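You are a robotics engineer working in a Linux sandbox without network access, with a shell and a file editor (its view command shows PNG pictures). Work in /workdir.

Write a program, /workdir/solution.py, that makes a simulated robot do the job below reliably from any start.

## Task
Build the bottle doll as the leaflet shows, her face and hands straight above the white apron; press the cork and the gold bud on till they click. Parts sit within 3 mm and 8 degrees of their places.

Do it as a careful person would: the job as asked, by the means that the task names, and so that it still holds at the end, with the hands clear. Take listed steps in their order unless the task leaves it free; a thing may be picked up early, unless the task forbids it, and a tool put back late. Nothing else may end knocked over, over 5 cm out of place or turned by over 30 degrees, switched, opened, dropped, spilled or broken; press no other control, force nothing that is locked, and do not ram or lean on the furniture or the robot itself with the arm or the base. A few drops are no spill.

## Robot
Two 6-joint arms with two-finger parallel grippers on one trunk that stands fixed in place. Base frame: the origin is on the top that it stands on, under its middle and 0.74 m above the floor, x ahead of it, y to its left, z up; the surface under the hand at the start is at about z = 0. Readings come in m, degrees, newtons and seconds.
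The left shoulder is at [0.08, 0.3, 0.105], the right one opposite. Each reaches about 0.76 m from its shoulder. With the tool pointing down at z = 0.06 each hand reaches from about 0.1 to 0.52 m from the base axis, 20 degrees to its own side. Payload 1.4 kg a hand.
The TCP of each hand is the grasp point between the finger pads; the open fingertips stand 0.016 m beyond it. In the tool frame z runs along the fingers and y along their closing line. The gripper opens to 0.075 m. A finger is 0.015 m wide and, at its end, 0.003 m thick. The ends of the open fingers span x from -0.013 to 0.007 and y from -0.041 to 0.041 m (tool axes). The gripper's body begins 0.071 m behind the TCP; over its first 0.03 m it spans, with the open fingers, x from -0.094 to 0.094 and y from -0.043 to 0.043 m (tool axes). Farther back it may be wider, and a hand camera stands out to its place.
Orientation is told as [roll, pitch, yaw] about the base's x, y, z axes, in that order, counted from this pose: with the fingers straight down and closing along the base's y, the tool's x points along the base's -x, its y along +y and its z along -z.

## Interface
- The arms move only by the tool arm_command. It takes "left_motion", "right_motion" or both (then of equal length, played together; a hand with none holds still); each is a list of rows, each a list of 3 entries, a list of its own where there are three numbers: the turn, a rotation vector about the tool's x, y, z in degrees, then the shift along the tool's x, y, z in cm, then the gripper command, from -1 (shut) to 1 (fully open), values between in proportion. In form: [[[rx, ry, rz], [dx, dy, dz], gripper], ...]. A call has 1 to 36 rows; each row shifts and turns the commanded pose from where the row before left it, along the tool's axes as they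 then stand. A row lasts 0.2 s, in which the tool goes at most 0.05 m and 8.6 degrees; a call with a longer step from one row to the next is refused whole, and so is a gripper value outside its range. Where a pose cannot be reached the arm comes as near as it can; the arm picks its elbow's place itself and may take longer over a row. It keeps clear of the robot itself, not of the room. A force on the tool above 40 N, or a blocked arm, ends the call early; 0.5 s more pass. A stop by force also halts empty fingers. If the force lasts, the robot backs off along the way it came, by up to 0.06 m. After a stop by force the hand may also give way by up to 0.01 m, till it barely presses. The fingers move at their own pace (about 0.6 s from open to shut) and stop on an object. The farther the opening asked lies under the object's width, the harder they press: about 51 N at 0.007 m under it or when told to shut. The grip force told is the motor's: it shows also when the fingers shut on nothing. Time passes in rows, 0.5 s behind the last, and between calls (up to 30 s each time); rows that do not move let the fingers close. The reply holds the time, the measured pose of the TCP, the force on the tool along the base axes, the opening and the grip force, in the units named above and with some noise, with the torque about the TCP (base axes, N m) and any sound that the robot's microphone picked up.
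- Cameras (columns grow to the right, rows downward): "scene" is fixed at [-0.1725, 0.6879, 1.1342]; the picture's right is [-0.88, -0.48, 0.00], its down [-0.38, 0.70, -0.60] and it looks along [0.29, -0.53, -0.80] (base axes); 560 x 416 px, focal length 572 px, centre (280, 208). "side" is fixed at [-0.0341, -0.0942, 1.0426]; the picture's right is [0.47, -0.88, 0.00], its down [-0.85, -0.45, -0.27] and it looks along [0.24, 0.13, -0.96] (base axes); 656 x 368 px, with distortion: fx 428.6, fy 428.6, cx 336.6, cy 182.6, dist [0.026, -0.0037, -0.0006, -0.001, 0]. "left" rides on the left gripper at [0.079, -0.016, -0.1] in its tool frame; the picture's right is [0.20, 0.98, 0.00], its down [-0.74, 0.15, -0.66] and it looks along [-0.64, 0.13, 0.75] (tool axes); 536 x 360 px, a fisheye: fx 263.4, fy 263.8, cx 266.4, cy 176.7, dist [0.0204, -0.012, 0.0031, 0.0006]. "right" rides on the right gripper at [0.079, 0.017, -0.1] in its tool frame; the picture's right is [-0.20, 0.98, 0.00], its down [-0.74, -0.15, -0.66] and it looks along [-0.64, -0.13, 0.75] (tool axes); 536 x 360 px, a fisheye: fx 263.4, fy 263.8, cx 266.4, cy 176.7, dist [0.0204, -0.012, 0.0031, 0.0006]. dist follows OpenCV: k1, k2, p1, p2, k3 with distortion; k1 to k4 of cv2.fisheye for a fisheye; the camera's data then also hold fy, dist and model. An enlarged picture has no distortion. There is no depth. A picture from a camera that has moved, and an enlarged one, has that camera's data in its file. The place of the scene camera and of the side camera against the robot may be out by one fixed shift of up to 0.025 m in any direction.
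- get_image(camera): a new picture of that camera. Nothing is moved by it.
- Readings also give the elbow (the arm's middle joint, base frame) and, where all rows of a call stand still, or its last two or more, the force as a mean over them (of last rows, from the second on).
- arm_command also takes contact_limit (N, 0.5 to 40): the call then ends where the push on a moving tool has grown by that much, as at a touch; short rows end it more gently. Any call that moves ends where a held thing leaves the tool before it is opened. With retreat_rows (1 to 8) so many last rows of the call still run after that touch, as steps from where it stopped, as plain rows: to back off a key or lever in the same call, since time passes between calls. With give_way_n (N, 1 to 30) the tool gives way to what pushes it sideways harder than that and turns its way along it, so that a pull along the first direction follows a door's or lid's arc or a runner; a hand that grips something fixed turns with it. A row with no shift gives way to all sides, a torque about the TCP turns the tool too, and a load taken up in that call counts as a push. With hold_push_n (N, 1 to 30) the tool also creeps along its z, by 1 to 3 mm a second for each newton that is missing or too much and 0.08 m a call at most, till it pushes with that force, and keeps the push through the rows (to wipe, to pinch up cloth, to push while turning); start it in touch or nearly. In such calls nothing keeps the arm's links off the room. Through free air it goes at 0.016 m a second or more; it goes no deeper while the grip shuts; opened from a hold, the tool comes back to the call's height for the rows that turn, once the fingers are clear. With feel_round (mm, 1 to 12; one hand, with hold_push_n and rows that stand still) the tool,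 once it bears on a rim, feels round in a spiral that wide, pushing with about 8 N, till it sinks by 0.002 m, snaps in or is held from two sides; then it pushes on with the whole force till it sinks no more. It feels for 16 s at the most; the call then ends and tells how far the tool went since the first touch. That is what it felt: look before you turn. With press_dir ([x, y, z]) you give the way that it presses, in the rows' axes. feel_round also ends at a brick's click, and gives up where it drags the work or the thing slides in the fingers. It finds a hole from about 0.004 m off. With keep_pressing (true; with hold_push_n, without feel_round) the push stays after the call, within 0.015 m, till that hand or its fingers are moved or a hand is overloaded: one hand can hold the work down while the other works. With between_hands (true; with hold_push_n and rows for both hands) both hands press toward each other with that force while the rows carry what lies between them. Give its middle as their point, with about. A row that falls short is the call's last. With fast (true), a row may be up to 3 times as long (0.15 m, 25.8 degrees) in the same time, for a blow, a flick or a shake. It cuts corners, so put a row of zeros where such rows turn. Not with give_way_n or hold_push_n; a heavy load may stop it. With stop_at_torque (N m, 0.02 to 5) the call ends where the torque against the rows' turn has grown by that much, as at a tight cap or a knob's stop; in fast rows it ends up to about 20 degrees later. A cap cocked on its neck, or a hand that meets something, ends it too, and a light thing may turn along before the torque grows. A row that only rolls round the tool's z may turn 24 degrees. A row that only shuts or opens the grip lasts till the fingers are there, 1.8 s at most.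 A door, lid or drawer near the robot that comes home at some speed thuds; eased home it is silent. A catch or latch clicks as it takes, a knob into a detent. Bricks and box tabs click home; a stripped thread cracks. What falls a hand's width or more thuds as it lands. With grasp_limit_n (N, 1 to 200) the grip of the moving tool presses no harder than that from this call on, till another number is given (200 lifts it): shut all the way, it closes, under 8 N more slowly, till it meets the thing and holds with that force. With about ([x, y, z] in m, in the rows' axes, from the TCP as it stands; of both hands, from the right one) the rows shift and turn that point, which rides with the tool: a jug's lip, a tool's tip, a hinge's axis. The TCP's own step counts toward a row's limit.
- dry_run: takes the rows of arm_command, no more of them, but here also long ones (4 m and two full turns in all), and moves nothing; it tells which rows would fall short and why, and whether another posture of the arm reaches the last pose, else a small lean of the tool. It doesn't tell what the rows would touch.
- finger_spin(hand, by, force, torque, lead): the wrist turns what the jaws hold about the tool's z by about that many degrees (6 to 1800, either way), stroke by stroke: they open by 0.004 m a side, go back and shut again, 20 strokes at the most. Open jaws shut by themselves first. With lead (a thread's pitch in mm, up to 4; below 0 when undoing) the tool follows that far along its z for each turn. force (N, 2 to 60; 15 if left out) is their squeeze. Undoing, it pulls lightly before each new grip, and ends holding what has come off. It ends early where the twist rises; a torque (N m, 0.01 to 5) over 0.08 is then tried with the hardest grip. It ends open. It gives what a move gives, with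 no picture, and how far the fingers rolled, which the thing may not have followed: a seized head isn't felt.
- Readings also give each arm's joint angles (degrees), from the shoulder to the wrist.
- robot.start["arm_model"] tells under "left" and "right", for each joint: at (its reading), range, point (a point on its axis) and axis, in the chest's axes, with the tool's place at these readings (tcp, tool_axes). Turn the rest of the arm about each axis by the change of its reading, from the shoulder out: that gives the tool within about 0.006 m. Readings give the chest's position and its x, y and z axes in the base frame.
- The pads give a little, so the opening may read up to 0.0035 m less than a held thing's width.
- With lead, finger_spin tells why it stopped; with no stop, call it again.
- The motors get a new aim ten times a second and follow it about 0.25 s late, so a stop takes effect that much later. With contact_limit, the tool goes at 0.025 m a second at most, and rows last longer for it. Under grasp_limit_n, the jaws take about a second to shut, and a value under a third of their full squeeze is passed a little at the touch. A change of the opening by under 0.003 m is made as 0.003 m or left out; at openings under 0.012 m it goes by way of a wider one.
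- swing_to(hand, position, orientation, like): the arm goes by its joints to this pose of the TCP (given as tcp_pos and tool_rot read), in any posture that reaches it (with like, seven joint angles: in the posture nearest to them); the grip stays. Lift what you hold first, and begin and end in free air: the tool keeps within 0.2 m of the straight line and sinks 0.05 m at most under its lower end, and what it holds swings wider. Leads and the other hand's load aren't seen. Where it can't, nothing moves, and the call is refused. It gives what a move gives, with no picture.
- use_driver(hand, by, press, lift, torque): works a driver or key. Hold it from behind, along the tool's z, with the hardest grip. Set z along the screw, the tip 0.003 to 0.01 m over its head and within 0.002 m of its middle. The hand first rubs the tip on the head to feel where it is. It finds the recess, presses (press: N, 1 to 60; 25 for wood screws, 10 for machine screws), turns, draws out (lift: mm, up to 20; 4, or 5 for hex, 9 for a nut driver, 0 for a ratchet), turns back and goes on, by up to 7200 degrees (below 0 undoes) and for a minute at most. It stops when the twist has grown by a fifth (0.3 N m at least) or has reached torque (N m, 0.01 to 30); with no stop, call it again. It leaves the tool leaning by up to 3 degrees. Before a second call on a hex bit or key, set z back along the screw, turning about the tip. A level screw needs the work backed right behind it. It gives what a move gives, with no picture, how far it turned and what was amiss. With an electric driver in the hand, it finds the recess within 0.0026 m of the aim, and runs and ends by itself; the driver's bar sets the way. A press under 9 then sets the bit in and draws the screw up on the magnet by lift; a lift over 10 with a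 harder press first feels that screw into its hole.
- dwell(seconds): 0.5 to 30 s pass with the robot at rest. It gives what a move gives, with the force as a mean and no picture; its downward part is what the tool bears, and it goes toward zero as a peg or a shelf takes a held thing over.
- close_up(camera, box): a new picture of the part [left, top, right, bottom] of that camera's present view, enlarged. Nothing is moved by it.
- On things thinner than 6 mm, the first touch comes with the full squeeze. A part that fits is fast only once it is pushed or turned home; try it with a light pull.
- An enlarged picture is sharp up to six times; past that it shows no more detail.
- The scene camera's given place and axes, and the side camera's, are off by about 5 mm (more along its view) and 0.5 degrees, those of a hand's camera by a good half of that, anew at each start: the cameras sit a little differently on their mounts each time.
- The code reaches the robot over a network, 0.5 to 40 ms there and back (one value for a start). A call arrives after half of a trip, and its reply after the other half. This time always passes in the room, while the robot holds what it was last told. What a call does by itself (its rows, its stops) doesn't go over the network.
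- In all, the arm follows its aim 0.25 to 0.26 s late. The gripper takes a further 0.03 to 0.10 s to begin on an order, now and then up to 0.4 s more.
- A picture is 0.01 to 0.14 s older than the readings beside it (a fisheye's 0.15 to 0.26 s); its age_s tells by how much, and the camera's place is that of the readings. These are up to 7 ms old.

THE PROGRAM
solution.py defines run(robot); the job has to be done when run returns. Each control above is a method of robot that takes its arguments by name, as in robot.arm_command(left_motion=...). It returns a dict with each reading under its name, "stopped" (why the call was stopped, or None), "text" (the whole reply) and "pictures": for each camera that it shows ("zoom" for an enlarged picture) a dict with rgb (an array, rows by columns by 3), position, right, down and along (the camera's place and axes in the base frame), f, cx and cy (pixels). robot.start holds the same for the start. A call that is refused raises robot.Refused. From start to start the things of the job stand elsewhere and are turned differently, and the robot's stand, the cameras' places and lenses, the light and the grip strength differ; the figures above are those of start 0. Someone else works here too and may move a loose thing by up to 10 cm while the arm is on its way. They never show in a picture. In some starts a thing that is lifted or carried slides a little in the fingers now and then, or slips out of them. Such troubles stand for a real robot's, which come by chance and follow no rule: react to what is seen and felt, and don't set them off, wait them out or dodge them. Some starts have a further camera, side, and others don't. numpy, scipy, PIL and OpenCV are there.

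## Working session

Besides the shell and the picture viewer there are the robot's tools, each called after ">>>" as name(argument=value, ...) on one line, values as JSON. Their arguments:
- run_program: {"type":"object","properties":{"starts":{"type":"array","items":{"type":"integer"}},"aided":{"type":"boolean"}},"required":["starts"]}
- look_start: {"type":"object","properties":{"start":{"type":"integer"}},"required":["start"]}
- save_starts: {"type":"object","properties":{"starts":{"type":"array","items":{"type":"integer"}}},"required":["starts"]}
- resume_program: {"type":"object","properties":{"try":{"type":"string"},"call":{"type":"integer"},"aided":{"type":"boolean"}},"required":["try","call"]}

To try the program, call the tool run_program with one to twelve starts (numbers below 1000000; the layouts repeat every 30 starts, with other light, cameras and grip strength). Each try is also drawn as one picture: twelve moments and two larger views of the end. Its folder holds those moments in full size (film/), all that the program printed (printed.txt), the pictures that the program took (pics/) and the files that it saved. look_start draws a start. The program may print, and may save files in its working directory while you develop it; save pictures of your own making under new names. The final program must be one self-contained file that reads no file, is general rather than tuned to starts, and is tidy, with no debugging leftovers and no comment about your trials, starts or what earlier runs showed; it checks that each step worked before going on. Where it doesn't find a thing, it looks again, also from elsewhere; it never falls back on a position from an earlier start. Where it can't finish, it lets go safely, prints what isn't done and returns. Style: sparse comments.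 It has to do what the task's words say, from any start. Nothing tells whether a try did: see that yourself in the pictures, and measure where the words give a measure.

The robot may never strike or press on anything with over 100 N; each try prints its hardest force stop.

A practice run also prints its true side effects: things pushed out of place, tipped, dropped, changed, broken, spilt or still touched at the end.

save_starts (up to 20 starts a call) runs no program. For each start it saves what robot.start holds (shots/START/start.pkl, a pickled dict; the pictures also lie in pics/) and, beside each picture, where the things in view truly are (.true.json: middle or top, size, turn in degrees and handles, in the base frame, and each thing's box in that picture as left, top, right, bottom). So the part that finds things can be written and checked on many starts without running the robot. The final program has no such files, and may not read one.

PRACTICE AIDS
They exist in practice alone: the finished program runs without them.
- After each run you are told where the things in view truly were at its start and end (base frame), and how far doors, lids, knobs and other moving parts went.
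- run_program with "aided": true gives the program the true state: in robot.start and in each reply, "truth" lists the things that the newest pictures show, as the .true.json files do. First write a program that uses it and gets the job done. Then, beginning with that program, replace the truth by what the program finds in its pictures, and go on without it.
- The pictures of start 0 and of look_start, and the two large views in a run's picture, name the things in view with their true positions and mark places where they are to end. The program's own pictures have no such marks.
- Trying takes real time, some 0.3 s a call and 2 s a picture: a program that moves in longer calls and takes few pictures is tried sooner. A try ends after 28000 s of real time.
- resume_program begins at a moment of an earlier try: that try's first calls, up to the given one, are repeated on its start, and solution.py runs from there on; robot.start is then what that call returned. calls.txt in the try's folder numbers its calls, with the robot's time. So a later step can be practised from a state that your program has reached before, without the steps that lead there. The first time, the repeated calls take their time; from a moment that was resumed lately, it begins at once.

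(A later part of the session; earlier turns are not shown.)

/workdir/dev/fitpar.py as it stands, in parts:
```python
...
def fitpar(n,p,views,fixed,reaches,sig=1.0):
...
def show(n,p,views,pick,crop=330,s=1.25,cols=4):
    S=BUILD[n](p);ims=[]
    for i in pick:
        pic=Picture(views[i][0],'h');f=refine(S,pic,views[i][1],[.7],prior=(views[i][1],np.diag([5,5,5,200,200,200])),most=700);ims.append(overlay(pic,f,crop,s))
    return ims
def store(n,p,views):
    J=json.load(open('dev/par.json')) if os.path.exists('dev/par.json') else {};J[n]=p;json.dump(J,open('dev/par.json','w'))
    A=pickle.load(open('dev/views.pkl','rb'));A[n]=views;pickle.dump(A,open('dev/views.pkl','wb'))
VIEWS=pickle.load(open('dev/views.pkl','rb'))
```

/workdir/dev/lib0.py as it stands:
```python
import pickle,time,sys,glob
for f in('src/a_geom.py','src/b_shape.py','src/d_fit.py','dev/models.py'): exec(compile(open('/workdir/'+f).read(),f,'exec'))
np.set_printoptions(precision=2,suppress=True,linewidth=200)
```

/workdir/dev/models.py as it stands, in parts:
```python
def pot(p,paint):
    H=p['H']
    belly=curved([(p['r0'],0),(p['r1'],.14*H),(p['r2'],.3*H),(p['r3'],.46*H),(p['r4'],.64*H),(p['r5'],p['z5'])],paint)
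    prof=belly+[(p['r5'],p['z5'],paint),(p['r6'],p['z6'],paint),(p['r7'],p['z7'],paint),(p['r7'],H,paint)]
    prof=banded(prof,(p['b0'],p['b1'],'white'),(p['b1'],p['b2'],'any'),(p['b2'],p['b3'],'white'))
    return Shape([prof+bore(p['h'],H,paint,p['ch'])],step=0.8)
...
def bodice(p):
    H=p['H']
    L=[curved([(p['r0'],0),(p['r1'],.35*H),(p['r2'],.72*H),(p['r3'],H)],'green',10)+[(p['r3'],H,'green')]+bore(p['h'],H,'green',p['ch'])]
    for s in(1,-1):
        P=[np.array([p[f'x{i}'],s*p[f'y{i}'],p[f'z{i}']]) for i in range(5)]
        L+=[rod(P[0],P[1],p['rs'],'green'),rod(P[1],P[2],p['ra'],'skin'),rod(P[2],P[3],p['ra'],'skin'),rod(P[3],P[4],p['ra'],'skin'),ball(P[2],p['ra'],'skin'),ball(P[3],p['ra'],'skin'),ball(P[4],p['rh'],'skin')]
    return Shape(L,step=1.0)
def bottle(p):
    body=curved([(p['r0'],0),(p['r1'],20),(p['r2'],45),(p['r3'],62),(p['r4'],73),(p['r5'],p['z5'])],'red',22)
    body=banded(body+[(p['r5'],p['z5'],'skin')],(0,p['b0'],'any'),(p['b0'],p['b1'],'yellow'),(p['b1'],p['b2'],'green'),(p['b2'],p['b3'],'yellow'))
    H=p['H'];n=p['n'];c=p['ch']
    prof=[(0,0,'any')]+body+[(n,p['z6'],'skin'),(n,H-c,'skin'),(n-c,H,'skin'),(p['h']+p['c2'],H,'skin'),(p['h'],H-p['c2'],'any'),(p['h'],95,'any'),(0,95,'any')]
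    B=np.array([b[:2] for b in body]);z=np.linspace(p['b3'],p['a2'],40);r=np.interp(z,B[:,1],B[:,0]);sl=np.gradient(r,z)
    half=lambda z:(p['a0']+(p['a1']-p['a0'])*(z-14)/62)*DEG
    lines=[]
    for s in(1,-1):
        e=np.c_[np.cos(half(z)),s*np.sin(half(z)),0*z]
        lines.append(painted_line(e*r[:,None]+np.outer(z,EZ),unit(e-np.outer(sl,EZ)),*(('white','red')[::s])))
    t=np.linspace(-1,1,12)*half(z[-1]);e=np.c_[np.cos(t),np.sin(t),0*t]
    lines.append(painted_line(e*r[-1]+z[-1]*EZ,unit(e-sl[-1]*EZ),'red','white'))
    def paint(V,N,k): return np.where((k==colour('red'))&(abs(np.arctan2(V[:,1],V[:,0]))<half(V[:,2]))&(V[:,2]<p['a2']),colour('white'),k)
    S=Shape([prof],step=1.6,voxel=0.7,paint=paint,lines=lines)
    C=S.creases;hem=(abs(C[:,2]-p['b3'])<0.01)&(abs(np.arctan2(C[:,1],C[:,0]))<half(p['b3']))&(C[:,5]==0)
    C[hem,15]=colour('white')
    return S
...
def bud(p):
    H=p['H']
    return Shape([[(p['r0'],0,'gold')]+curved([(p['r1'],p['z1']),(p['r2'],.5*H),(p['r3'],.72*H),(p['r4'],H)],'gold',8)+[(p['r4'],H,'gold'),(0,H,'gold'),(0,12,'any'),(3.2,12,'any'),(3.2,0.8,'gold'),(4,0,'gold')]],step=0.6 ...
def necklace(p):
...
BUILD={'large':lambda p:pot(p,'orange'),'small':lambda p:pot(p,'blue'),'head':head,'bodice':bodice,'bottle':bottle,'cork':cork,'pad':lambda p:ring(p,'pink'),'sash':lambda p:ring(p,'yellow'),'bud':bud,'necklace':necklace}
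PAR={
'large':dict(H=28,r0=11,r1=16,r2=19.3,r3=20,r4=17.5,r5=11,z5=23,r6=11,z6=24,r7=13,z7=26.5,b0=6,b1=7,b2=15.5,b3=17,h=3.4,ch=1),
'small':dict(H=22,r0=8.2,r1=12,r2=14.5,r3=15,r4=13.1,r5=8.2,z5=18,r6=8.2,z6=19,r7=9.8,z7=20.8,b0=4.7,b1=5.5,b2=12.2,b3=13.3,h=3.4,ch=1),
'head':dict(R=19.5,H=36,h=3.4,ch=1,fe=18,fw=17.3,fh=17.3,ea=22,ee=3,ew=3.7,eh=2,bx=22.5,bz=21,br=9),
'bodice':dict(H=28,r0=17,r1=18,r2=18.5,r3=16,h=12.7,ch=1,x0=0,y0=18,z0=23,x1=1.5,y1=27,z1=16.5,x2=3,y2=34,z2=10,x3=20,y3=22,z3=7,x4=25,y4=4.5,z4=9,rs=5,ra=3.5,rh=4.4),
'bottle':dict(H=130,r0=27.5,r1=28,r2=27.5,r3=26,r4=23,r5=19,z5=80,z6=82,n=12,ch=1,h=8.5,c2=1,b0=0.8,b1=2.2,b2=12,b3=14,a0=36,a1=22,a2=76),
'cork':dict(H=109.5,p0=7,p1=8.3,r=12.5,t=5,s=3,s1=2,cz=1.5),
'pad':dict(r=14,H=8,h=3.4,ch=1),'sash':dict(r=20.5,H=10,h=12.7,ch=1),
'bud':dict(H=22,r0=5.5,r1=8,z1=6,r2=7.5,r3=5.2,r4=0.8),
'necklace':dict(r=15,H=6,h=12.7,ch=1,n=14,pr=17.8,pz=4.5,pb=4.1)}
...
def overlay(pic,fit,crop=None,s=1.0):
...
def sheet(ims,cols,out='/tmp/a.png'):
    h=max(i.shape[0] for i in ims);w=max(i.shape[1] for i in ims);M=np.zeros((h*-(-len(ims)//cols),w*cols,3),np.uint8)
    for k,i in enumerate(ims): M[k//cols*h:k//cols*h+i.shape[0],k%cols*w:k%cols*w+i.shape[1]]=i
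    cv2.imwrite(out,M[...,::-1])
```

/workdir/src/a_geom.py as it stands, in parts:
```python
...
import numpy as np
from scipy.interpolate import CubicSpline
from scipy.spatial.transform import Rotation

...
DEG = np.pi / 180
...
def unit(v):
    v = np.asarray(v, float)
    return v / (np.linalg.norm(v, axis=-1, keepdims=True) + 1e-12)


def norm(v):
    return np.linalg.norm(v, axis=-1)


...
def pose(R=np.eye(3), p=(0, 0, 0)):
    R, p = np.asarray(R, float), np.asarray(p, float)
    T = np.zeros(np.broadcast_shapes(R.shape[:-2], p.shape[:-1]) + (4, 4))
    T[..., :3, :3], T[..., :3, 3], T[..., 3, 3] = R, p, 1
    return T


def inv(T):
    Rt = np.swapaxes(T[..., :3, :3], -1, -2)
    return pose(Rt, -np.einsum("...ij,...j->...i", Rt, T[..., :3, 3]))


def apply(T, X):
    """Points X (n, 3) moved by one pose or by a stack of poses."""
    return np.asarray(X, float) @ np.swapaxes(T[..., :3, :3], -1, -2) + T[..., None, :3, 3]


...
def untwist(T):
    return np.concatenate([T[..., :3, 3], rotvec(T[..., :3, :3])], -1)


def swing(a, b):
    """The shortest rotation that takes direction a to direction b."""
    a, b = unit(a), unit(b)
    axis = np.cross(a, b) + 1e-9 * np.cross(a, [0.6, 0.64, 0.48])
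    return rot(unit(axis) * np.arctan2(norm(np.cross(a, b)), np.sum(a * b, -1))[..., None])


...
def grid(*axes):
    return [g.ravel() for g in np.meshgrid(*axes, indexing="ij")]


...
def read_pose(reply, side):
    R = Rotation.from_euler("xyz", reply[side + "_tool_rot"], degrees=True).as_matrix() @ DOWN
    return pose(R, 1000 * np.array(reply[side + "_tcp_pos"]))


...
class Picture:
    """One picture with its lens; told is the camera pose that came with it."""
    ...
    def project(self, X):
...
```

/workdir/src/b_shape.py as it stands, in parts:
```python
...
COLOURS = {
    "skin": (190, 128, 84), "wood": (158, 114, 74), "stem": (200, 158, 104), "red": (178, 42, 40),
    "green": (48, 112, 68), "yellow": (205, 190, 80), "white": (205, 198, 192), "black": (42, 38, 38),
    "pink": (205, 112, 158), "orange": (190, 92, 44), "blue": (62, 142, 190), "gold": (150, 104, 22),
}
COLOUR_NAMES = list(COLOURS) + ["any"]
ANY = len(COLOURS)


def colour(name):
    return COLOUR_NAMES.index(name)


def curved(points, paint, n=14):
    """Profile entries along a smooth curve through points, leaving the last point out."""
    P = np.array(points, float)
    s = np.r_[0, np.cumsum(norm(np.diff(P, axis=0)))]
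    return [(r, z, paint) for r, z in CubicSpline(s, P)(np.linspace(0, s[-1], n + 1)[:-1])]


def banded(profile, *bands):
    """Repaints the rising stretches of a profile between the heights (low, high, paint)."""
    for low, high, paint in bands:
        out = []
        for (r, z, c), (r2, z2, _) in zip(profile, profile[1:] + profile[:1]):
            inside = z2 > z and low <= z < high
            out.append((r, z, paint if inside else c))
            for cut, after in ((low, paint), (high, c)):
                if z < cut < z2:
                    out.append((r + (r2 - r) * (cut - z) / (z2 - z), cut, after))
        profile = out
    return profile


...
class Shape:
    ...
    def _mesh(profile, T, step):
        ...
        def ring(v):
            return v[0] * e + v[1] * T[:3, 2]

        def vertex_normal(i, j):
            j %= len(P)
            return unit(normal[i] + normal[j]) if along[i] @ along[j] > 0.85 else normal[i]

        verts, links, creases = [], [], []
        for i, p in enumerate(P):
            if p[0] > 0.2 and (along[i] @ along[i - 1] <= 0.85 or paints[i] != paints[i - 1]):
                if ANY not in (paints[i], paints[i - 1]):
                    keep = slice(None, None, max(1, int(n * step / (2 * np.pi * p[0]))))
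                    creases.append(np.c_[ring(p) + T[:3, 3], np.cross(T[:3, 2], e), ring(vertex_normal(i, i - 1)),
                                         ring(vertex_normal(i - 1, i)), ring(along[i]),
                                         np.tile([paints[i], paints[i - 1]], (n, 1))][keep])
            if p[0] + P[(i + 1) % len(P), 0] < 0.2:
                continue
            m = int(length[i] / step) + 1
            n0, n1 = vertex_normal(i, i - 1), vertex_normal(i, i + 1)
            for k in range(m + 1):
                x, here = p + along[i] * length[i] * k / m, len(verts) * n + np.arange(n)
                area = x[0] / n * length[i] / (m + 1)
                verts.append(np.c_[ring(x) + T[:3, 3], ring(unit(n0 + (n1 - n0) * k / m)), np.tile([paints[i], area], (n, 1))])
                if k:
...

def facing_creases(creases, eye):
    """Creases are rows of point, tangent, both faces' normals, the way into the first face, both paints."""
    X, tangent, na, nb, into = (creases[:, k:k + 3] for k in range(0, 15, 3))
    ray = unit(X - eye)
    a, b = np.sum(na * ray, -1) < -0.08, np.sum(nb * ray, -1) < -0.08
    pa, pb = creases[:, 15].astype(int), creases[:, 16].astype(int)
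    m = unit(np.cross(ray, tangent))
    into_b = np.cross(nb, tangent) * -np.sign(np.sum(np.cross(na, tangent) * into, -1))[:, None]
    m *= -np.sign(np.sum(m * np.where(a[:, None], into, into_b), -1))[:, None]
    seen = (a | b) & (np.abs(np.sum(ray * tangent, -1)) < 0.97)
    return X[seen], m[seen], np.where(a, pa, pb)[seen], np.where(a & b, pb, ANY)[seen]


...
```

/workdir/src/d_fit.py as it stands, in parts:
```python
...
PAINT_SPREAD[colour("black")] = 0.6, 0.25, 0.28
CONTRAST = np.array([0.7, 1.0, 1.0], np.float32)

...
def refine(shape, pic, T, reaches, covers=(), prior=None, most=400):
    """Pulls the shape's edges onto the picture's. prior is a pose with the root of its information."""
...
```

```bash
cd /workdir; python3 - <<'E'
s=open('src/b_shape.py').read()
old=s[s.index('def curved('):s.index('def banded(')]
new='''def belly(low, widest, high, paint, powers=(2.0, 2.0), n=8):
    """Profile entries bulging from the point low over widest to high."""
    s = np.linspace(0, 1, n + 1)
    r = np.r_[widest[0] + (low[0] - widest[0]) * s[::-1] ** powers[0], widest[0] + (high[0] - widest[0]) * s[1:] ** powers[1]]
    z = np.r_[widest[1] + (low[1] - widest[1]) * s[::-1], widest[1] + (high[1] - widest[1]) * s[1:]]
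    return [(a, b, paint) for a, b in zip(r, z)]


'''
s=s.replace(old,new)
old=s[s.index("            if p[0] > 0.2 and (along[i]"):s.index("            if p[0] + P[(i + 1)")]
new='''            border = paints[i] != paints[i - 1] and ANY not in (paints[i], paints[i - 1])
            if p[0] > 0.2 and (along[i] @ along[i - 1] <= SMOOTH or border):
                keep = slice(None, None, max(1, int(n * step / (2 * np.pi * p[0]))))
                creases.append(np.c_[ring(p) + T[:3, 3], np.cross(T[:3, 2], e), ring(vertex_normal(i, i - 1)),
                                     ring(vertex_normal(i - 1, i)), ring(along[i]),
                                     np.tile([paints[i], paints[i - 1]], (n, 1))][keep])
'''
s=s.replace(old,new).replace("along[j] > 0.85","along[j] > SMOOTH").replace("ANY = len(COLOURS)\n","ANY = len(COLOURS)\nSMOOTH = 0.94\n")
open('src/b_shape.py','w').write(s)
s=open('dev/models.py').read()
s=s.replace("""    belly=curved([(p['r0'],0),(p['r1'],.14*H),(p['r2'],.3*H),(p['r3'],.46*H),(p['r4'],.64*H),(p['r5'],p['z5'])],paint)
    prof=belly+[(p['r5'],p['z5'],paint),(p['r6']""","""    prof=belly((p['r0'],0),(p['r3'],p['z3']),(p['r5'],p['z5']),paint,(p['k0'],p['k1']))+[(p['r6']""")
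s=s.replace("""curved([(p['r0'],0),(p['r1'],.35*H),(p['r2'],.72*H),(p['r3'],H)],'green',10)+[(p['r3'],H,'green')]""","""belly((p['r0'],0),(p['r2'],p['zw']),(p['r3'],H),'green',(p['k0'],p['k1']),5)""")
s=s.replace("""curved([(p['r0'],0),(p['r1'],20),(p['r2'],45),(p['r3'],62),(p['r4'],73),(p['r5'],p['z5'])],'red',22)
    body=banded(body+[(p['r5'],p['z5'],'skin')],""","""belly((p['r0'],0),(p['r1'],p['z1']),(p['r5'],p['z5']),'red',(2,p['k1']),14)
    body=banded(body[:-1]+[(p['r5'],p['z5'],'skin')],""")
s=s.replace("""[(p['r0'],0,'gold')]+curved([(p['r1'],p['z1']),(p['r2'],.5*H),(p['r3'],.72*H),(p['r4'],H)],'gold',8)+[(p['r4'],H,'gold'),""","""belly((p['r0'],0),(p['r1'],p['z1']),(p['r4'],H),'gold',(p['k0'],p['k1']),5)+[""")
s=s.replace("r0=11,r1=16,r2=19.3,r3=20,r4=17.5,r5=11,z5=23,r6=11,z6=24,r7=13,z7=26.5,b0=6,b1=7,b2=15.5,b3=17,h=3.4,ch=1","r0=11,r3=20,z3=11,k0=2.2,k1=2.2,r5=11.3,z5=22.3,r6=11.4,z6=24.5,r7=14,z7=26.3,b0=4.7,b1=5.6,b2=16,b3=17.2,h=3.3,ch=1.2")
s=s.replace("r0=8.2,r1=12,r2=14.5,r3=15,r4=13.1,r5=8.2,z5=18,r6=8.2,z6=19,r7=9.8,z7=20.8,b0=4.7,b1=5.5,b2=12.2,b3=13.3,h=3.4,ch=1","r0=8.2,r3=15,z3=8.6,k0=2.2,k1=2.2,r5=8.4,z5=17.6,r6=8.5,z6=19.3,r7=10.5,z7=20.6,b0=3.7,b1=4.4,b2=12.6,b3=13.5,h=3.3,ch=1.2")
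s=s.replace("r0=17,r1=18,r2=18.5,r3=16,h=12.7","r0=16,r2=19,zw=19,k0=1.6,k1=2,r3=15.5,h=12.7")
s=s.replace("x0=0,y0=18,z0=23,x1=1.5,y1=27,z1=16.5,x2=3,y2=34,z2=10,x3=20,y3=22,z3=7,x4=25,y4=4.5,z4=9,rs=5,ra=3.5,rh=4.4","x0=0,y0=19,z0=23,x1=2,y1=27,z1=17.5,x2=6,y2=33,z2=12,x3=19,y3=23,z3=7.5,x4=23.5,y4=4.3,z4=11,rs=4.6,ra=3.2,rh=4.2")
s=s.replace("r0=27.5,r1=28,r2=27.5,r3=26,r4=23,r5=19,z5=80","r0=27.5,r1=28,z1=20,k1=4,r5=19,z5=80")
s=s.replace("r0=5.5,r1=8,z1=6,r2=7.5,r3=5.2,r4=0.8","r0=6,r1=8,z1=6,k0=1.3,k1=1.8,r4=0.8")
s=s.replace("bx=22.5,bz=21,br=9","bx=22.5,bz=17,br=9")
open('dev/models.py','w').write(s)
E
rm dev/par.json
cat >> dev/fitpar.py <<'E'
def realign(n,p,views,reaches=(3,2,1.5)):
    S=BUILD[n](p);out=[]
    for v in views:
        pic=Picture(v[0],'h');best=None
        for dz in(-3,0,3):
          for k in(0,1):
            T=v[1]
            T=pose(swing(T[:3,3],v[2][:3,3]).T@v[2][:3,:3],unit(T[:3,3])*norm(v[2][:3,3])) if k else T
            T=T@pose(p=[0,0,dz])
            f=refine(S,pic,T,reaches,prior=(T,np.diag([.3,.3,.3,30,30,30])),most=400)
            if best is None or f.score>best.score: best=f
        out.append((v[0],best.T,v[2],v[3]))
    return out
E
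cat > /tmp/t.py <<'E'
exec(open('/workdir/dev/fitpar.py').read())
ims=[]
for n,fx,pick in(('large',['H','r3','r0','k0'],[0,2]),('small',['H','r3','r0','k0'],[0,2]),('bodice',['H'],[1,2,4,5]),('head',['H','R'],[0,1,2,3])):
    p=dict(PAR[n]);v=realign(n,p,VIEWS[n]);v=fitpar(n,p,v,fx,[2,2,1.5,1.5,1,1,.7,.7]);store(n,p,v);ims+=show(n,p,v,pick,350,1.1)
sheet(ims,4)
E
time python3 /tmp/t.py
```

```text
large [0.36 0.34 0.38 0.37] {'H': 28, 'r0': 11, 'r3': 20, 'z3': 10.2, 'k0': 2.2, 'k1': 5.53, 'r5': 10.01, 'z5': 23.32, 'r6': 12.04, 'z6': 26.2, 'r7': 15.69, 'z7': 27.89, 'b0': 2.23, 'b1': 5.63, 'b2': 16.17, 'b3': 18.0, 'h': 3.6, 'ch': 1.33} dist ratio [1.04 1.05 1.05 1.05]
small [0.57 0.62 0.57 0.58] {'H': 22, 'r0': 8.2, 'r3': 15, 'z3': 10.5, 'k0': 2.2, 'k1': 1.79, 'r5': 8.73, 'z5': 19.09, 'r6': 8.18, 'z6': 19.64, 'r7': 10.38, 'z7': 20.66, 'b0': 3.67, 'b1': 4.25, 'b2': 12.85, 'b3': 15.15, 'h': 3.17, 'ch': 1.15} dist ratio [0.94 0.93 0.93 0.93]
bodice [0.36 0.32 0.39 0.4  0.35 0.26 0.31 0.28] {'H': 28, 'r0': 17.27, 'r2': 19.39, 'zw': 19.27, 'k0': 1.11, 'k1': 2.23, 'r3': 16.4, 'h': 12.88, 'ch': 1.0, 'x0': 0.09, 'y0': 19.33, 'z0': 21.63, 'x1': 2.07, 'y1': 28.82, 'z1': 15.58, 'x2': 8.65, 'y2': 32.99, 'z2': 8.16, 'x3': 21.69, 'y3': 21.17, 'z3': 8.09, 'x4': 24.85, 'y4': 4.5, 'z4': 12.38, 'rs': 4.64, 'ra': 3.35, 'rh': 4.46} dist ratio [1.   0.98 0.98 0.97 1.02 1.03 1.01 0.98]
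head [0.39 0.42 0.4  0.43 0.32 0.38 0.44 0.42] {'R': 19.5, 'H': 36, 'h': 3.23, 'ch': 1.24, 'fe': 22.13, 'fw': 17.47, 'fh': 17.06, 'ea': 20.87, 'ee': 3.4, 'ew': 3.71, 'eh': 2.03, 'bx': 21.91, 'bz': 16.88, 'br': 9.16} dist ratio [0.97 0.98 0.98 0.97 0.99 0.99 0.99 0.95]
real	1m31.166s
user	1m28.744s
sys	0m3.677s
```

View /tmp/a.png

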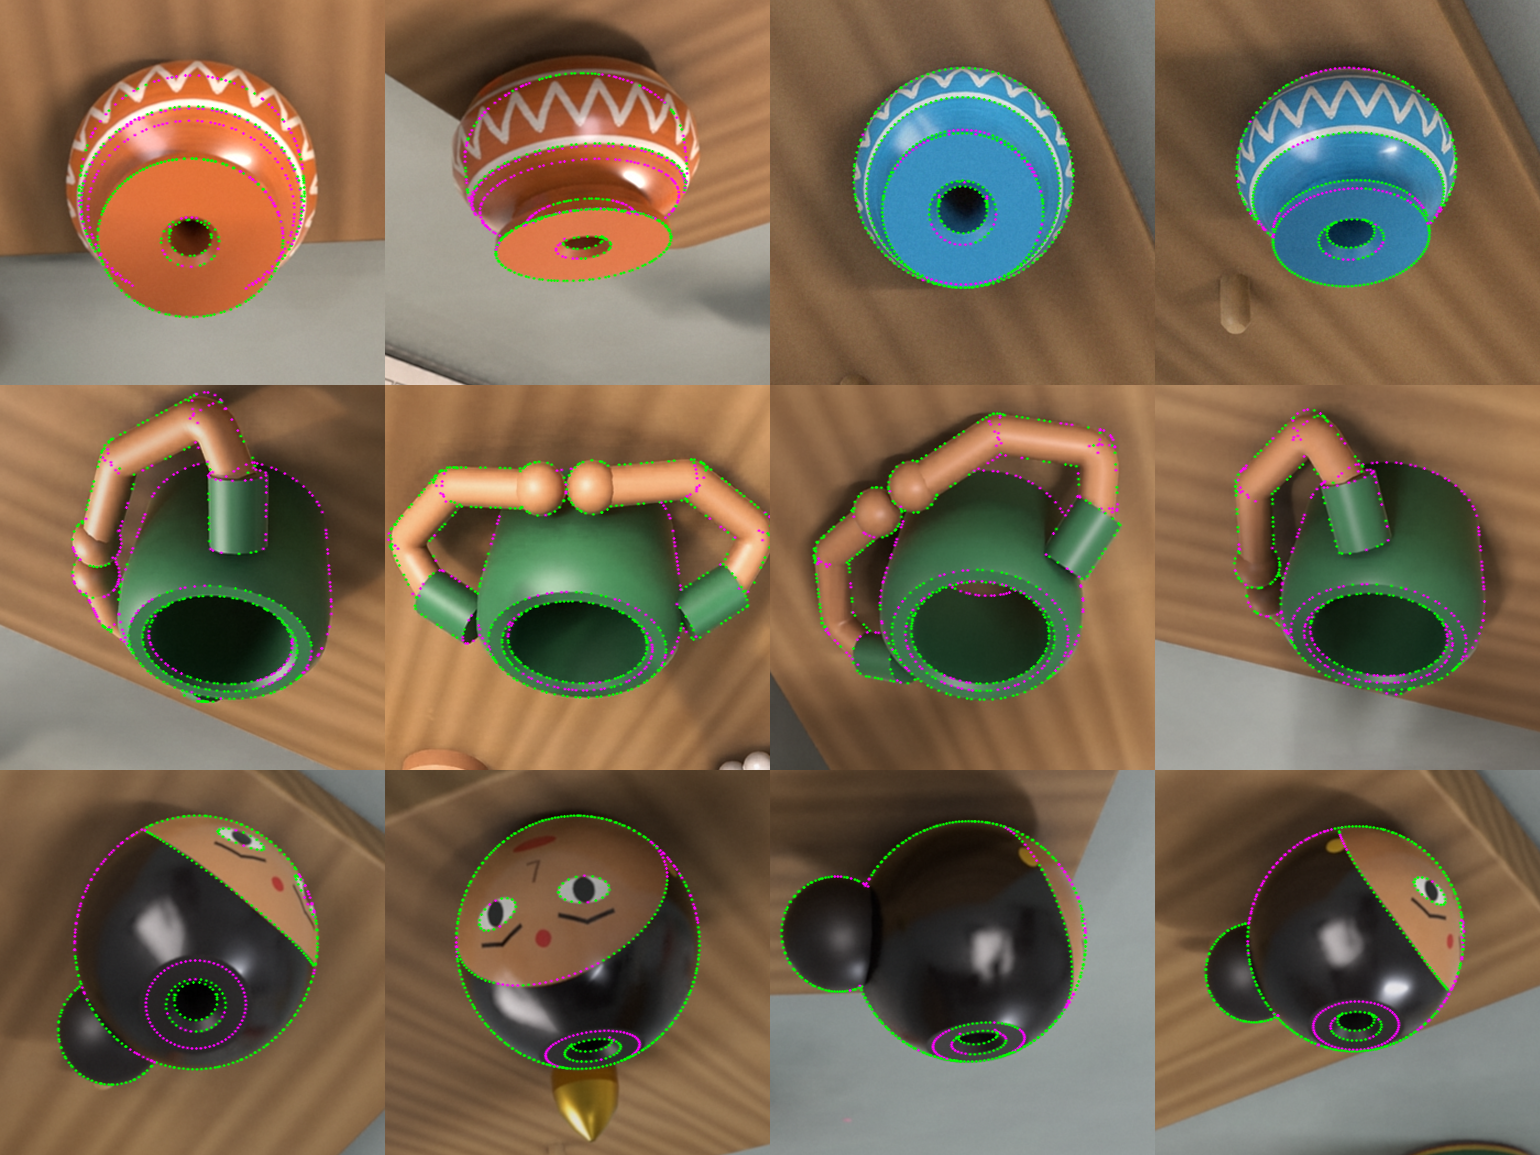

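```bash
cd /workdir; cat > /tmp/t.py <<'E'
exec(open('/workdir/dev/lib0.py').read())
L=pickle.load(open('runs/005_start10/log.pkl','rb'))
for t in L[0][2]['truth']: print(t)
P=[(k,r) for n,k,r in L if n=='get_image'];print(len(P),[k['camera'][0] for k,r in P]);print(P[0][1].keys())
sheet([list(P[i][1]['pictures'].values())[0]['rgb'] for i in(3,10,21,40,55,66)],3)
E
time python3 /tmp/t.py; cat dev/e3.py
```

```text
{'name': 'dress bottle', 'centre': [0.471, 0.019, 0.065], 'size': [0.056, 0.056, 0.13], 'yaw': -69.0, 'tilt': 0, 'foot_top_z': [0.0, 0.13]}
{'name': 'yarn sash', 'centre': [0.34, 0.253, 0.023], 'size': [0.042, 0.042, 0.01], 'yaw': 91.0, 'tilt': 0, 'foot_top_z': [0.018, 0.029]}
{'name': 'bodice', 'centre': [0.357, 0.166, 0.032], 'size': [0.076, 0.048, 0.029], 'yaw': -64.0, 'tilt': 0, 'foot_top_z': [0.018, 0.047]}
{'name': 'pearl necklace', 'centre': [0.435, 0.254, 0.023], 'size': [0.044, 0.044, 0.009], 'yaw': 91.0, 'tilt': 0, 'foot_top_z': [0.018, 0.027]}
{'name': 'doll head', 'centre': [0.274, -0.37, 0.036], 'size': [0.039, 0.051, 0.036], 'yaw': 9.0, 'tilt': 0, 'foot_top_z': [0.018, 0.054]}
{'name': 'yarn pad', 'centre': [0.226, -0.305, 0.022], 'size': [0.029, 0.028, 0.008], 'yaw': 44.0, 'tilt': 0, 'foot_top_z': [0.018, 0.026]}
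{'name': 'large water pot', 'centre': [0.328, -0.231, 0.032], 'size': [0.042, 0.04, 0.028], 'yaw': 179.0, 'tilt': 0, 'foot_top_z': [0.018, 0.046]}
{'name': 'small water pot', 'centre': [0.369, -0.323, 0.029], 'size': [0.032, 0.03, 0.022], 'yaw': -128.0, 'tilt': 0, 'foot_top_z': [0.018, 0.04]}
{'name': 'long-stemmed cork', 'centre': [0.471, 0.164, 0.066], 'size': [0.025, 0.025, 0.122], 'yaw': 91.0, 'tilt': 0, 'foot_top_z': [0.005, 0.128]}
{'name': 'gold bud', 'centre': [0.331, -0.3, 0.029], 'size': [0.017, 0.016, 0.022], 'yaw': 67.0, 'tilt': 0, 'foot_top_z': [0.018, 0.04]}
{'name': 'bead board', 'centre': [0.335, -0.302, 0.014], 'size': [0.2, 0.24, 0.028], 'yaw': -113.0, 'tilt': 0, 'foot_top_z': [0.0, 0.028]}
{'name': 'bodice board', 'centre': [0.405, 0.209, 0.009], 'size': [0.2, 0.24, 0.018], 'yaw': -89.0, 'tilt': 0, 'foot_top_z': [0.0, 0.018]}
{'name': 'yellow t-shirt', 'centre': [0.583, 0.519, 0.032], 'corners': [[0.482, 0.57, 0.004], [0.631, 0.401, 0.008], [0.682, 0.475, 0.002], [0.512, 0.619, 0.003]], 'top_z': 0.111, 'own_corners': [[0.504, 0.515, 0.001], [0.576, 0.523, 0.001], [0.632, 0.421, 0.001], [0.528, 0.596, 0.001]], 'lies_open': 0.21, 'neck': [0.667, 0.496, 0.005]}
{'name': 'doll leaflet', 'centre': [0.659, -0.061, 0.133], 'size': [0.42, 0.193, 0.265], 'yaw': -88.0, 'tilt': 0, 'foot_top_z': [0.0, 0.265]}
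72 ['l', 'l', 'l', 'l', 'l', 'l', 'l', 'l', 'l', 'l', 'l', 'l', 'l', 'l', 'l', 'l', 'l', 'l', 'l', 'l', 'l', 'l', 'l', 'l', 'l', 'l', 'l', 'l', 'l', 'l', 'l', 'l', 'l', 'l', 'l', 'l', 'r', 'r', 'r', 'r', 'r', 'r', 'r', 'r', 'r', 'r', 'r', 'r', 'r', 'r', 'r', 'r', 'r', 'r', 'r', 'r', 'r', 'r', 'r', 'r', 'r', 'r', 'r', 'r', 'r', 'r', 'r', 'r', 'r', 'r', 'r', 'r']
dict_keys(['stopped', 'text', 'taken', 'truth', 'pictures'])
def run(robot):
    R=Log(robot)
    try: go(R)
    finally: R.save()
def go(R):
    arms={s:Arm0(R,s) for s in('left','right')}
    tr={t['name']:t for t in R.start['truth']}
    for s,a in arms.items():
        sg=1 if s=='left' else -1
        a.line(T(toolR(0,10),[0.39,0.3*sg,0.17]))
        a.goto(T(toolR(0,30),[0.33,0.36*sg,0.25]))
    a=arms['right'];S=camT(R.start['pictures']['side'])
    if abs(tr['dress bottle']['centre'][0]-0.471)<0.002:
      for roll,g in((0,1),(90,1),(-90,-1),(0,-1)):
        a.g=g;a.goto(T(toolR(50,90,roll),[0.36,0.06,0.33]))
        zoom(R,'side',S,a.C[:3,3]+a.C[:3,:3]@[0,0,-0.1],85);zoom(R,'scene',camT(R.start['pictures']['scene']),a.C[:3,3]+a.C[:3,:3]@[0,0,-0.1],200);R.get_image(camera='right')
      a.g=1;a.goto(T(toolR(0,30),[0.33,-0.36,0.25]))
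      jobs=(('right',['doll head','yarn pad','large water pot','small water pot','gold bud','dress bottle']),('left',['yarn sash','bodice','pearl necklace','long-stemmed cork']))
    else: jobs=(('right',['doll head','yarn pad','large water pot','small water pot']),)
    for s,names in jobs:
        a=arms[s];sg=1 if s=='left' else -1
        X=np.linalg.inv(pose(R.start,s))@camT(R.start['pictures'][s])
        for n in names:
            c=np.array(tr[n]['centre']);az0=np.arctan2(c[1]-0.3*sg,c[0]-0.06)/D
            big=tr[n]['size'][2]>0.1
            for daz,el in((0,60),(-60,25),(60,25),(0,25)):
                best=None
                for k in np.linspace(1,0.3,8):
                  for de in (0,10,20):
                    Rt=toolR(az0+daz*k,90-el-de-27);ray=Rt@X[:3,:3]@[0,-0.24,0.97]
                    B=T(Rt,c-ray*(0.26 if big else 0.2)-Rt@X[:3,3])
                    q,ok=a.k.ik(B,a.q())
                    P=B[:3,3]+np.array([[0,.04,.016],[0,-.04,.016],[.08,0,-.1],[.04,0,-.1],[0,0,0]])@Rt.T
                    far=all(np.hypot(*(p-tr[o]['centre'])[:2])>0.05 or p[2]>0.16 for p in P for o in('dress bottle','long-stemmed cork') if o in tr)
                    if ok and far and P[:,2].min()>0.075 and (q>a.k.rng[:,0]+3).all() and (q<a.k.rng[:,1]-3).all() and best is None: best=B
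                if best is None: continue
                up=best.copy();up[2,3]=max(up[2,3],0.2 if s=='left' or big else 0.12)
                if not a.k.ik(up,a.q())[1]: continue
                a.goto(up,0);a.line(best)
                zoom(R,s,pose(R.last,s)@X,c,95 if big else 62);R.L[-1][1]['tag']=n
                a.line(up,0)
        a.goto(T(toolR(0,30),[0.33,0.4*sg,0.25]))
real	0m1.781s
user	0m1.476s
sys	0m0.387s
```

View /tmp/a.png

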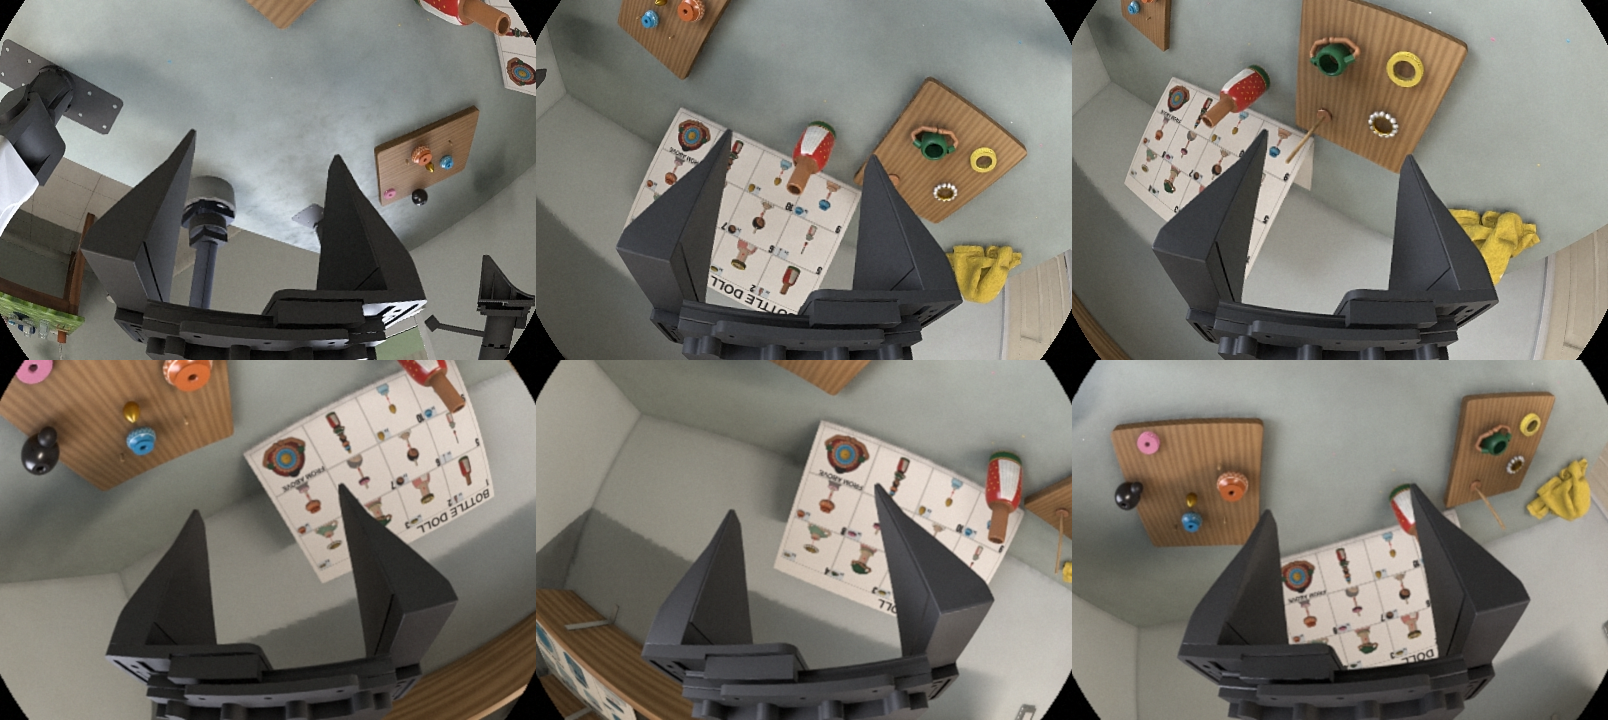

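```bash
cd /workdir; python3 - <<'E'
s=open('src/b_shape.py').read()
s=s.replace('''def facing_creases(''','''class Solid:
    """Convex blocks, each given by its corners; the edges of the first so many are used in fitting."""

    def __init__(self, blocks, paint, edged=None, step=1.5):
        hulls = [ConvexHull(corners) for corners in blocks]
        self.planes = [np.unique(h.equations.round(5), axis=0) for h in hulls]
        self.V = np.vstack(blocks).astype(float)
        self.middle = (self.V.min(0) + self.V.max(0)) / 2
        self.radius, self.paint = norm(self.V - self.middle).max(), colour(paint)
        creases = [np.zeros((0, 17))]
        for h in hulls[:edged]:
            for i, k in zip(*np.nonzero(h.neighbors > np.arange(len(h.neighbors))[:, None])):
                na, nb = h.equations[i, :3], h.equations[h.neighbors[i, k], :3]
                a, b = h.points[np.delete(h.simplices[i], k)]
                if na @ nb < 0.999:
                    into = unit(np.cross(na, b - a))
                    into *= np.sign(into @ (h.points[h.simplices[i, k]] - a))
                    X = np.linspace(a, b, int(norm(b - a) / step) + 3)[1:-1]
                    creases.append(np.c_[X, np.tile(np.r_[unit(b - a), na, nb, into, self.paint, self.paint], (len(X), 1))])
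        self.creases = np.vstack(creases)

    def distance(self, X):
        return np.min([(X @ p[:, :3].T + p[:, 3]).max(-1) for p in self.planes], 0)

    def blocks(self, eye, X, slack=-0.5):
        hit = np.zeros(len(X), bool)
        for p in self.planes:
            start, end = X @ p[:, :3].T + p[:, 3] - slack, p[:, :3] @ eye + p[:, 3] - slack
            cross = start / np.where(np.abs(start - end) < 1e-9, 1e-9, start - end)
            enter, leave = np.where(start > 0, cross, 0).max(1), np.where(end > 0, cross, 1).min(1)
            hit |= (enter < leave) & ~((start > 0) & (end > 0)).any(1)
        return hit

    def outline(self, eye, most=400):
        X, m, inner, outer = facing_creases(self.creases, eye)
        keep = np.flatnonzero((outer == ANY) & ~self.blocks(eye, X, -0.2))
        keep = keep[np.argsort(np.arange(len(keep)) * 0.618034 % 1)[:most]]
        return X[keep], m[keep], inner[keep], outer[keep]


def box(x, y, z):
    return np.stack(grid(x, y, z), -1)


def facing_creases(''')
s=s.replace('"gold": (150, 104, 22),','"gold": (150, 104, 22),\n    "grey": (62, 62, 66),')
open('src/b_shape.py','w').write(s)
s=open('src/a_geom.py').read()
s=s.replace("from scipy.interpolate import CubicSpline\n","from scipy.spatial import ConvexHull\n")
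open('src/a_geom.py','w').write(s)
E
cat > /tmp/t.py <<'E'
exec(open('/workdir/dev/lib0.py').read())
ims=[]
for cam in('left','right'):
    st=pickle.load(open('shots/3/start.pkl','rb'));pic=Picture(st['pictures'][cam],cam);X=inv(read_pose(st,cam))@pic.told;print(X)
    im=cv2.resize(np.clip((pic.rgb/255.)**.6*255,0,255).astype(np.uint8)[110:,60:480],None,fx=2,fy=2,interpolation=cv2.INTER_CUBIC)
    for s in(1,-1):
        for P in([[7,0,16],[7,0,-55],[7,28,-55],[7,8,-20],[7,3,16],[7,0,16],[-5,0,16],[-53,0,-40],[-98,0,-58]],):
            P=(np.array(P)+[0,37.5,0])*[1,s,1];u=(pic.project(apply(inv(X),P))-[60,110]+.25)*2
            cv2.polylines(im,[u.astype(np.int32)],False,(255,0,0),1)
    u=(pic.project(apply(inv(X),[[7,-43,-68],[7,0,-68],[7,43,-68],[7,43,-90],[7,0,-90],[7,-43,-90]]))-[60,110])*2;cv2.polylines(im,[u.astype(np.int32)],True,(0,255,0),1)
    ims.append(im)
sheet(ims,2)
E
time python3 /tmp/t.py
```

```text
[[   0.2    -0.74   -0.64   78.54]
 [   0.98    0.15    0.14  -16.43]
 [  -0.     -0.66    0.75 -100.97]
 [   0.      0.      0.      1.  ]]
[[ -0.2   -0.74  -0.64  77.76]
 [  0.98  -0.15  -0.13  17.22]
 [ -0.    -0.66   0.75 -99.69]
 [  0.     0.     0.     1.  ]]
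real	0m1.439s
user	0m1.248s
sys	0m0.203s
```

View /tmp/a.png

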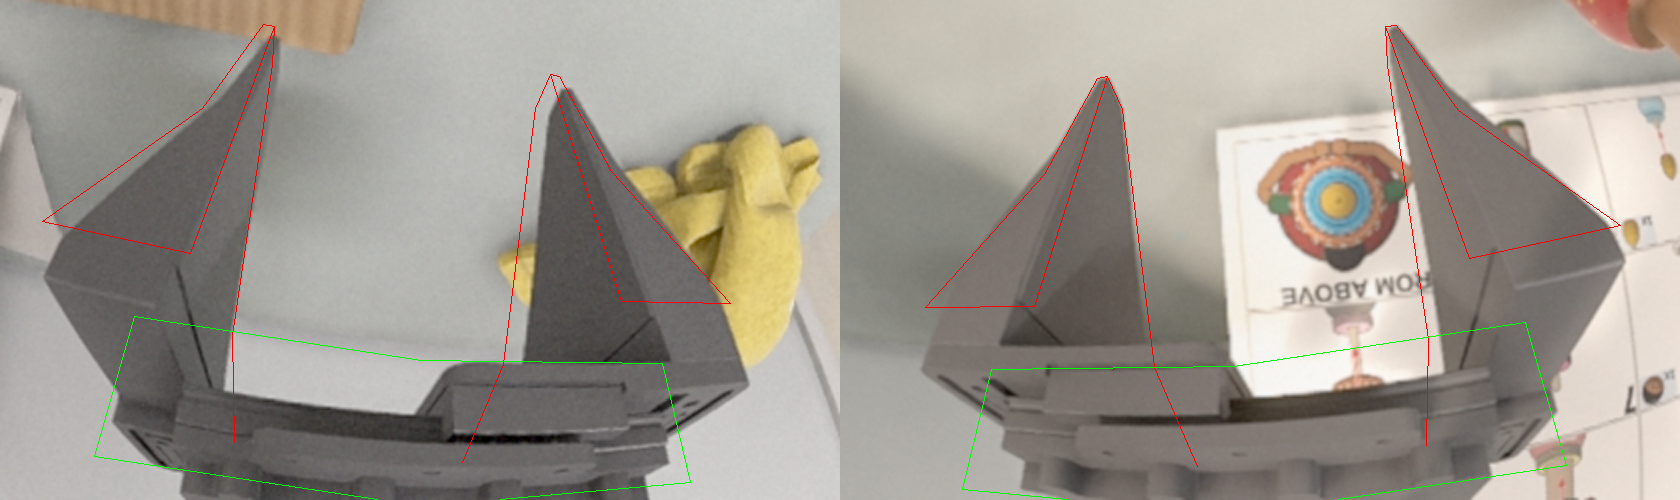

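```bash
cd /workdir; python3 - <<'E'
s=open('src/b_shape.py').read()
s=s.replace('''        keep = np.flatnonzero((outer == ANY) & ~self.blocks(eye, X, -0.2))
''','''        keep = np.flatnonzero((outer == ANY) & ~self.blocks(eye, eye + 3 * (X + 0.4 * m - eye), 0))
''')
open('src/b_shape.py','w').write(s)
s=open('src/d_fit.py').read()
s=s.replace('''CONTRAST =''','''PAINT_SPREAD[colour("grey")] = 0.55, 0.12, 0.15
CONTRAST =''')
open('src/d_fit.py','w').write(s)
s=open('dev/models.py').read()
s=s.replace("BUILD={","""def fingers(p,gap=75):
    cuts=[(p['z0'],p['x0'],p['t0']),(p['z1'],p['x1'],p['t1']),(p['z2'],p['x2'],p['t2'])]
    B=[]
    for s in(1,-1):
        for a,b in zip(cuts,cuts[1:]):
            B.append(np.vstack([np.array([[7,0,z],[x,0,z],[7,t,z],[x,min(t,8),z]])+[0,gap/2,0] for z,x,t in(a,b)])*[1,s,1])
    for s in(1,-1): B.append(box([-66,7],[s*gap/2,s*(gap/2+28)],[-72,p['z2']]))
    B.append(box([-98,7],[-43,43],[-90,-68]))
    S=Solid(B,'grey',4,0.7);S.creases=S.creases[S.creases[:,2]>-45];return S
BUILD={'fingers':fingers,""")
s=s.replace("PAR={","PAR={'fingers':dict(z0=16,x0=-5,t0=2.5,z1=-15,x1=-31.5,t1=8,z2=-55,x2=-66,t2=27),")
open('dev/models.py','w').write(s)
E
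cat > /tmp/t.py <<'E'
exec(open('/workdir/dev/lib0.py').read())
from scipy.spatial import cKDTree
D=[]
for i in range(40):
    st=pickle.load(open(f'shots/{i}/start.pkl','rb'))
    for cam in('left','right'):
        pic=Picture(st['pictures'][cam],cam);T=inv(pic.told)@read_pose(st,cam);D.append([pic,T,T,st[cam+'_finger_gap']*1000])
print(np.std([inv(d[1])[:3,3] for d in D[::2]],0),np.mean([inv(d[1])[:3,3] for d in D[::2]],0),np.ptp([d[3] for d in D]),np.mean([d[3] for d in D]))
p=dict(PAR['fingers']);free=['z0','x0','t0','x1','t1','x2','t2']
PR=np.diag([.3,.3,.3,150,150,150])
for it in range(8):
    S=fingers(p);SK=[fingers({**p,k:p[k]+.1}) for k in free];H=np.eye(7)*1.0;g=np.zeros(7)
    for d in D:
        pic=d[0];f=refine(S,pic,d[2],[8,4,2,1.5] if it<2 else [2,1.5],prior=(d[1],PR));d[2]=f.T;d.append(f)
        X,m,r,w=f.points;eye=inv(f.T)[:3,3];Jp=[]
        for Sk in SK:
            o=Sk.outline(eye,10**6);dd,i=cKDTree(np.c_[o[0],o[1]*2]).query(np.c_[X,m*2]);Jp.append(np.where(dd<.8,np.sum((o[0][i]-X)*m,1)/.1,0))
        J=np.c_[np.array(Jp).T,m,np.cross(X,m)];ww=w/(w+.15)/.35**2*min(1,120/len(X));A=(J.T*ww)@J;b=(J.T*ww)@r
        A[7:,7:]+=PR@PR;b[7:]+=PR@PR@untwist(inv(f.T)@d[1]);K=A[:7,7:]@np.linalg.inv(A[7:,7:]);H+=A[:7,:7]-K@A[7:,:7];g+=b[:7]-K@b[7:]
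    for k,x in zip(free,np.linalg.solve(H,g)): p[k]=round(p[k]+x,2)
    E=np.array([untwist(inv(d[1])@d[2]) for d in D]);E[:,3:]/=DEG
print(p);print('mean',E[::2].mean(0),E[1::2].mean(0),'std',E.std(0),'max',abs(E).max(0));sc=np.array([d[-1].score for d in D]);print(np.sort(sc)[[0,1,2,5,20,40,79]])
ims=[overlay(D[i][0],D[i][-1],330,1.2)[70:300] for i in np.argsort(sc)[[0,1,2,3,10,30,50,70]]];sheet(ims,4)
J=json.load(open('dev/par.json'));J['fingers']=p;json.dump(J,open('dev/par.json','w'))
E
time python3 /tmp/t.py
```

```text
[0.39 0.29 0.36] [  78.66  -16.35 -101.07] 0.20000000000000284 74.99
{'z0': np.float64(13.34), 'x0': np.float64(-6.5), 't0': np.float64(1.55), 'z1': -15, 'x1': np.float64(-27.92), 't1': np.float64(6.58), 'z2': -55, 'x2': np.float64(-53.38), 't2': np.float64(22.92)}
mean [ 0.35 -0.42  0.52 -0.1  -0.23  0.44] [ 0.03 -0.02  2.01  0.13 -0.23 -0.38] std [2.73 2.03 2.7  0.19 0.12 0.42] max [9.43 5.94 8.15 0.44 0.5  0.69]
[0.28 0.36 0.4  0.46 0.6  0.68 0.79]
real	0m47.996s
user	0m47.186s
sys	0m0.952s
```

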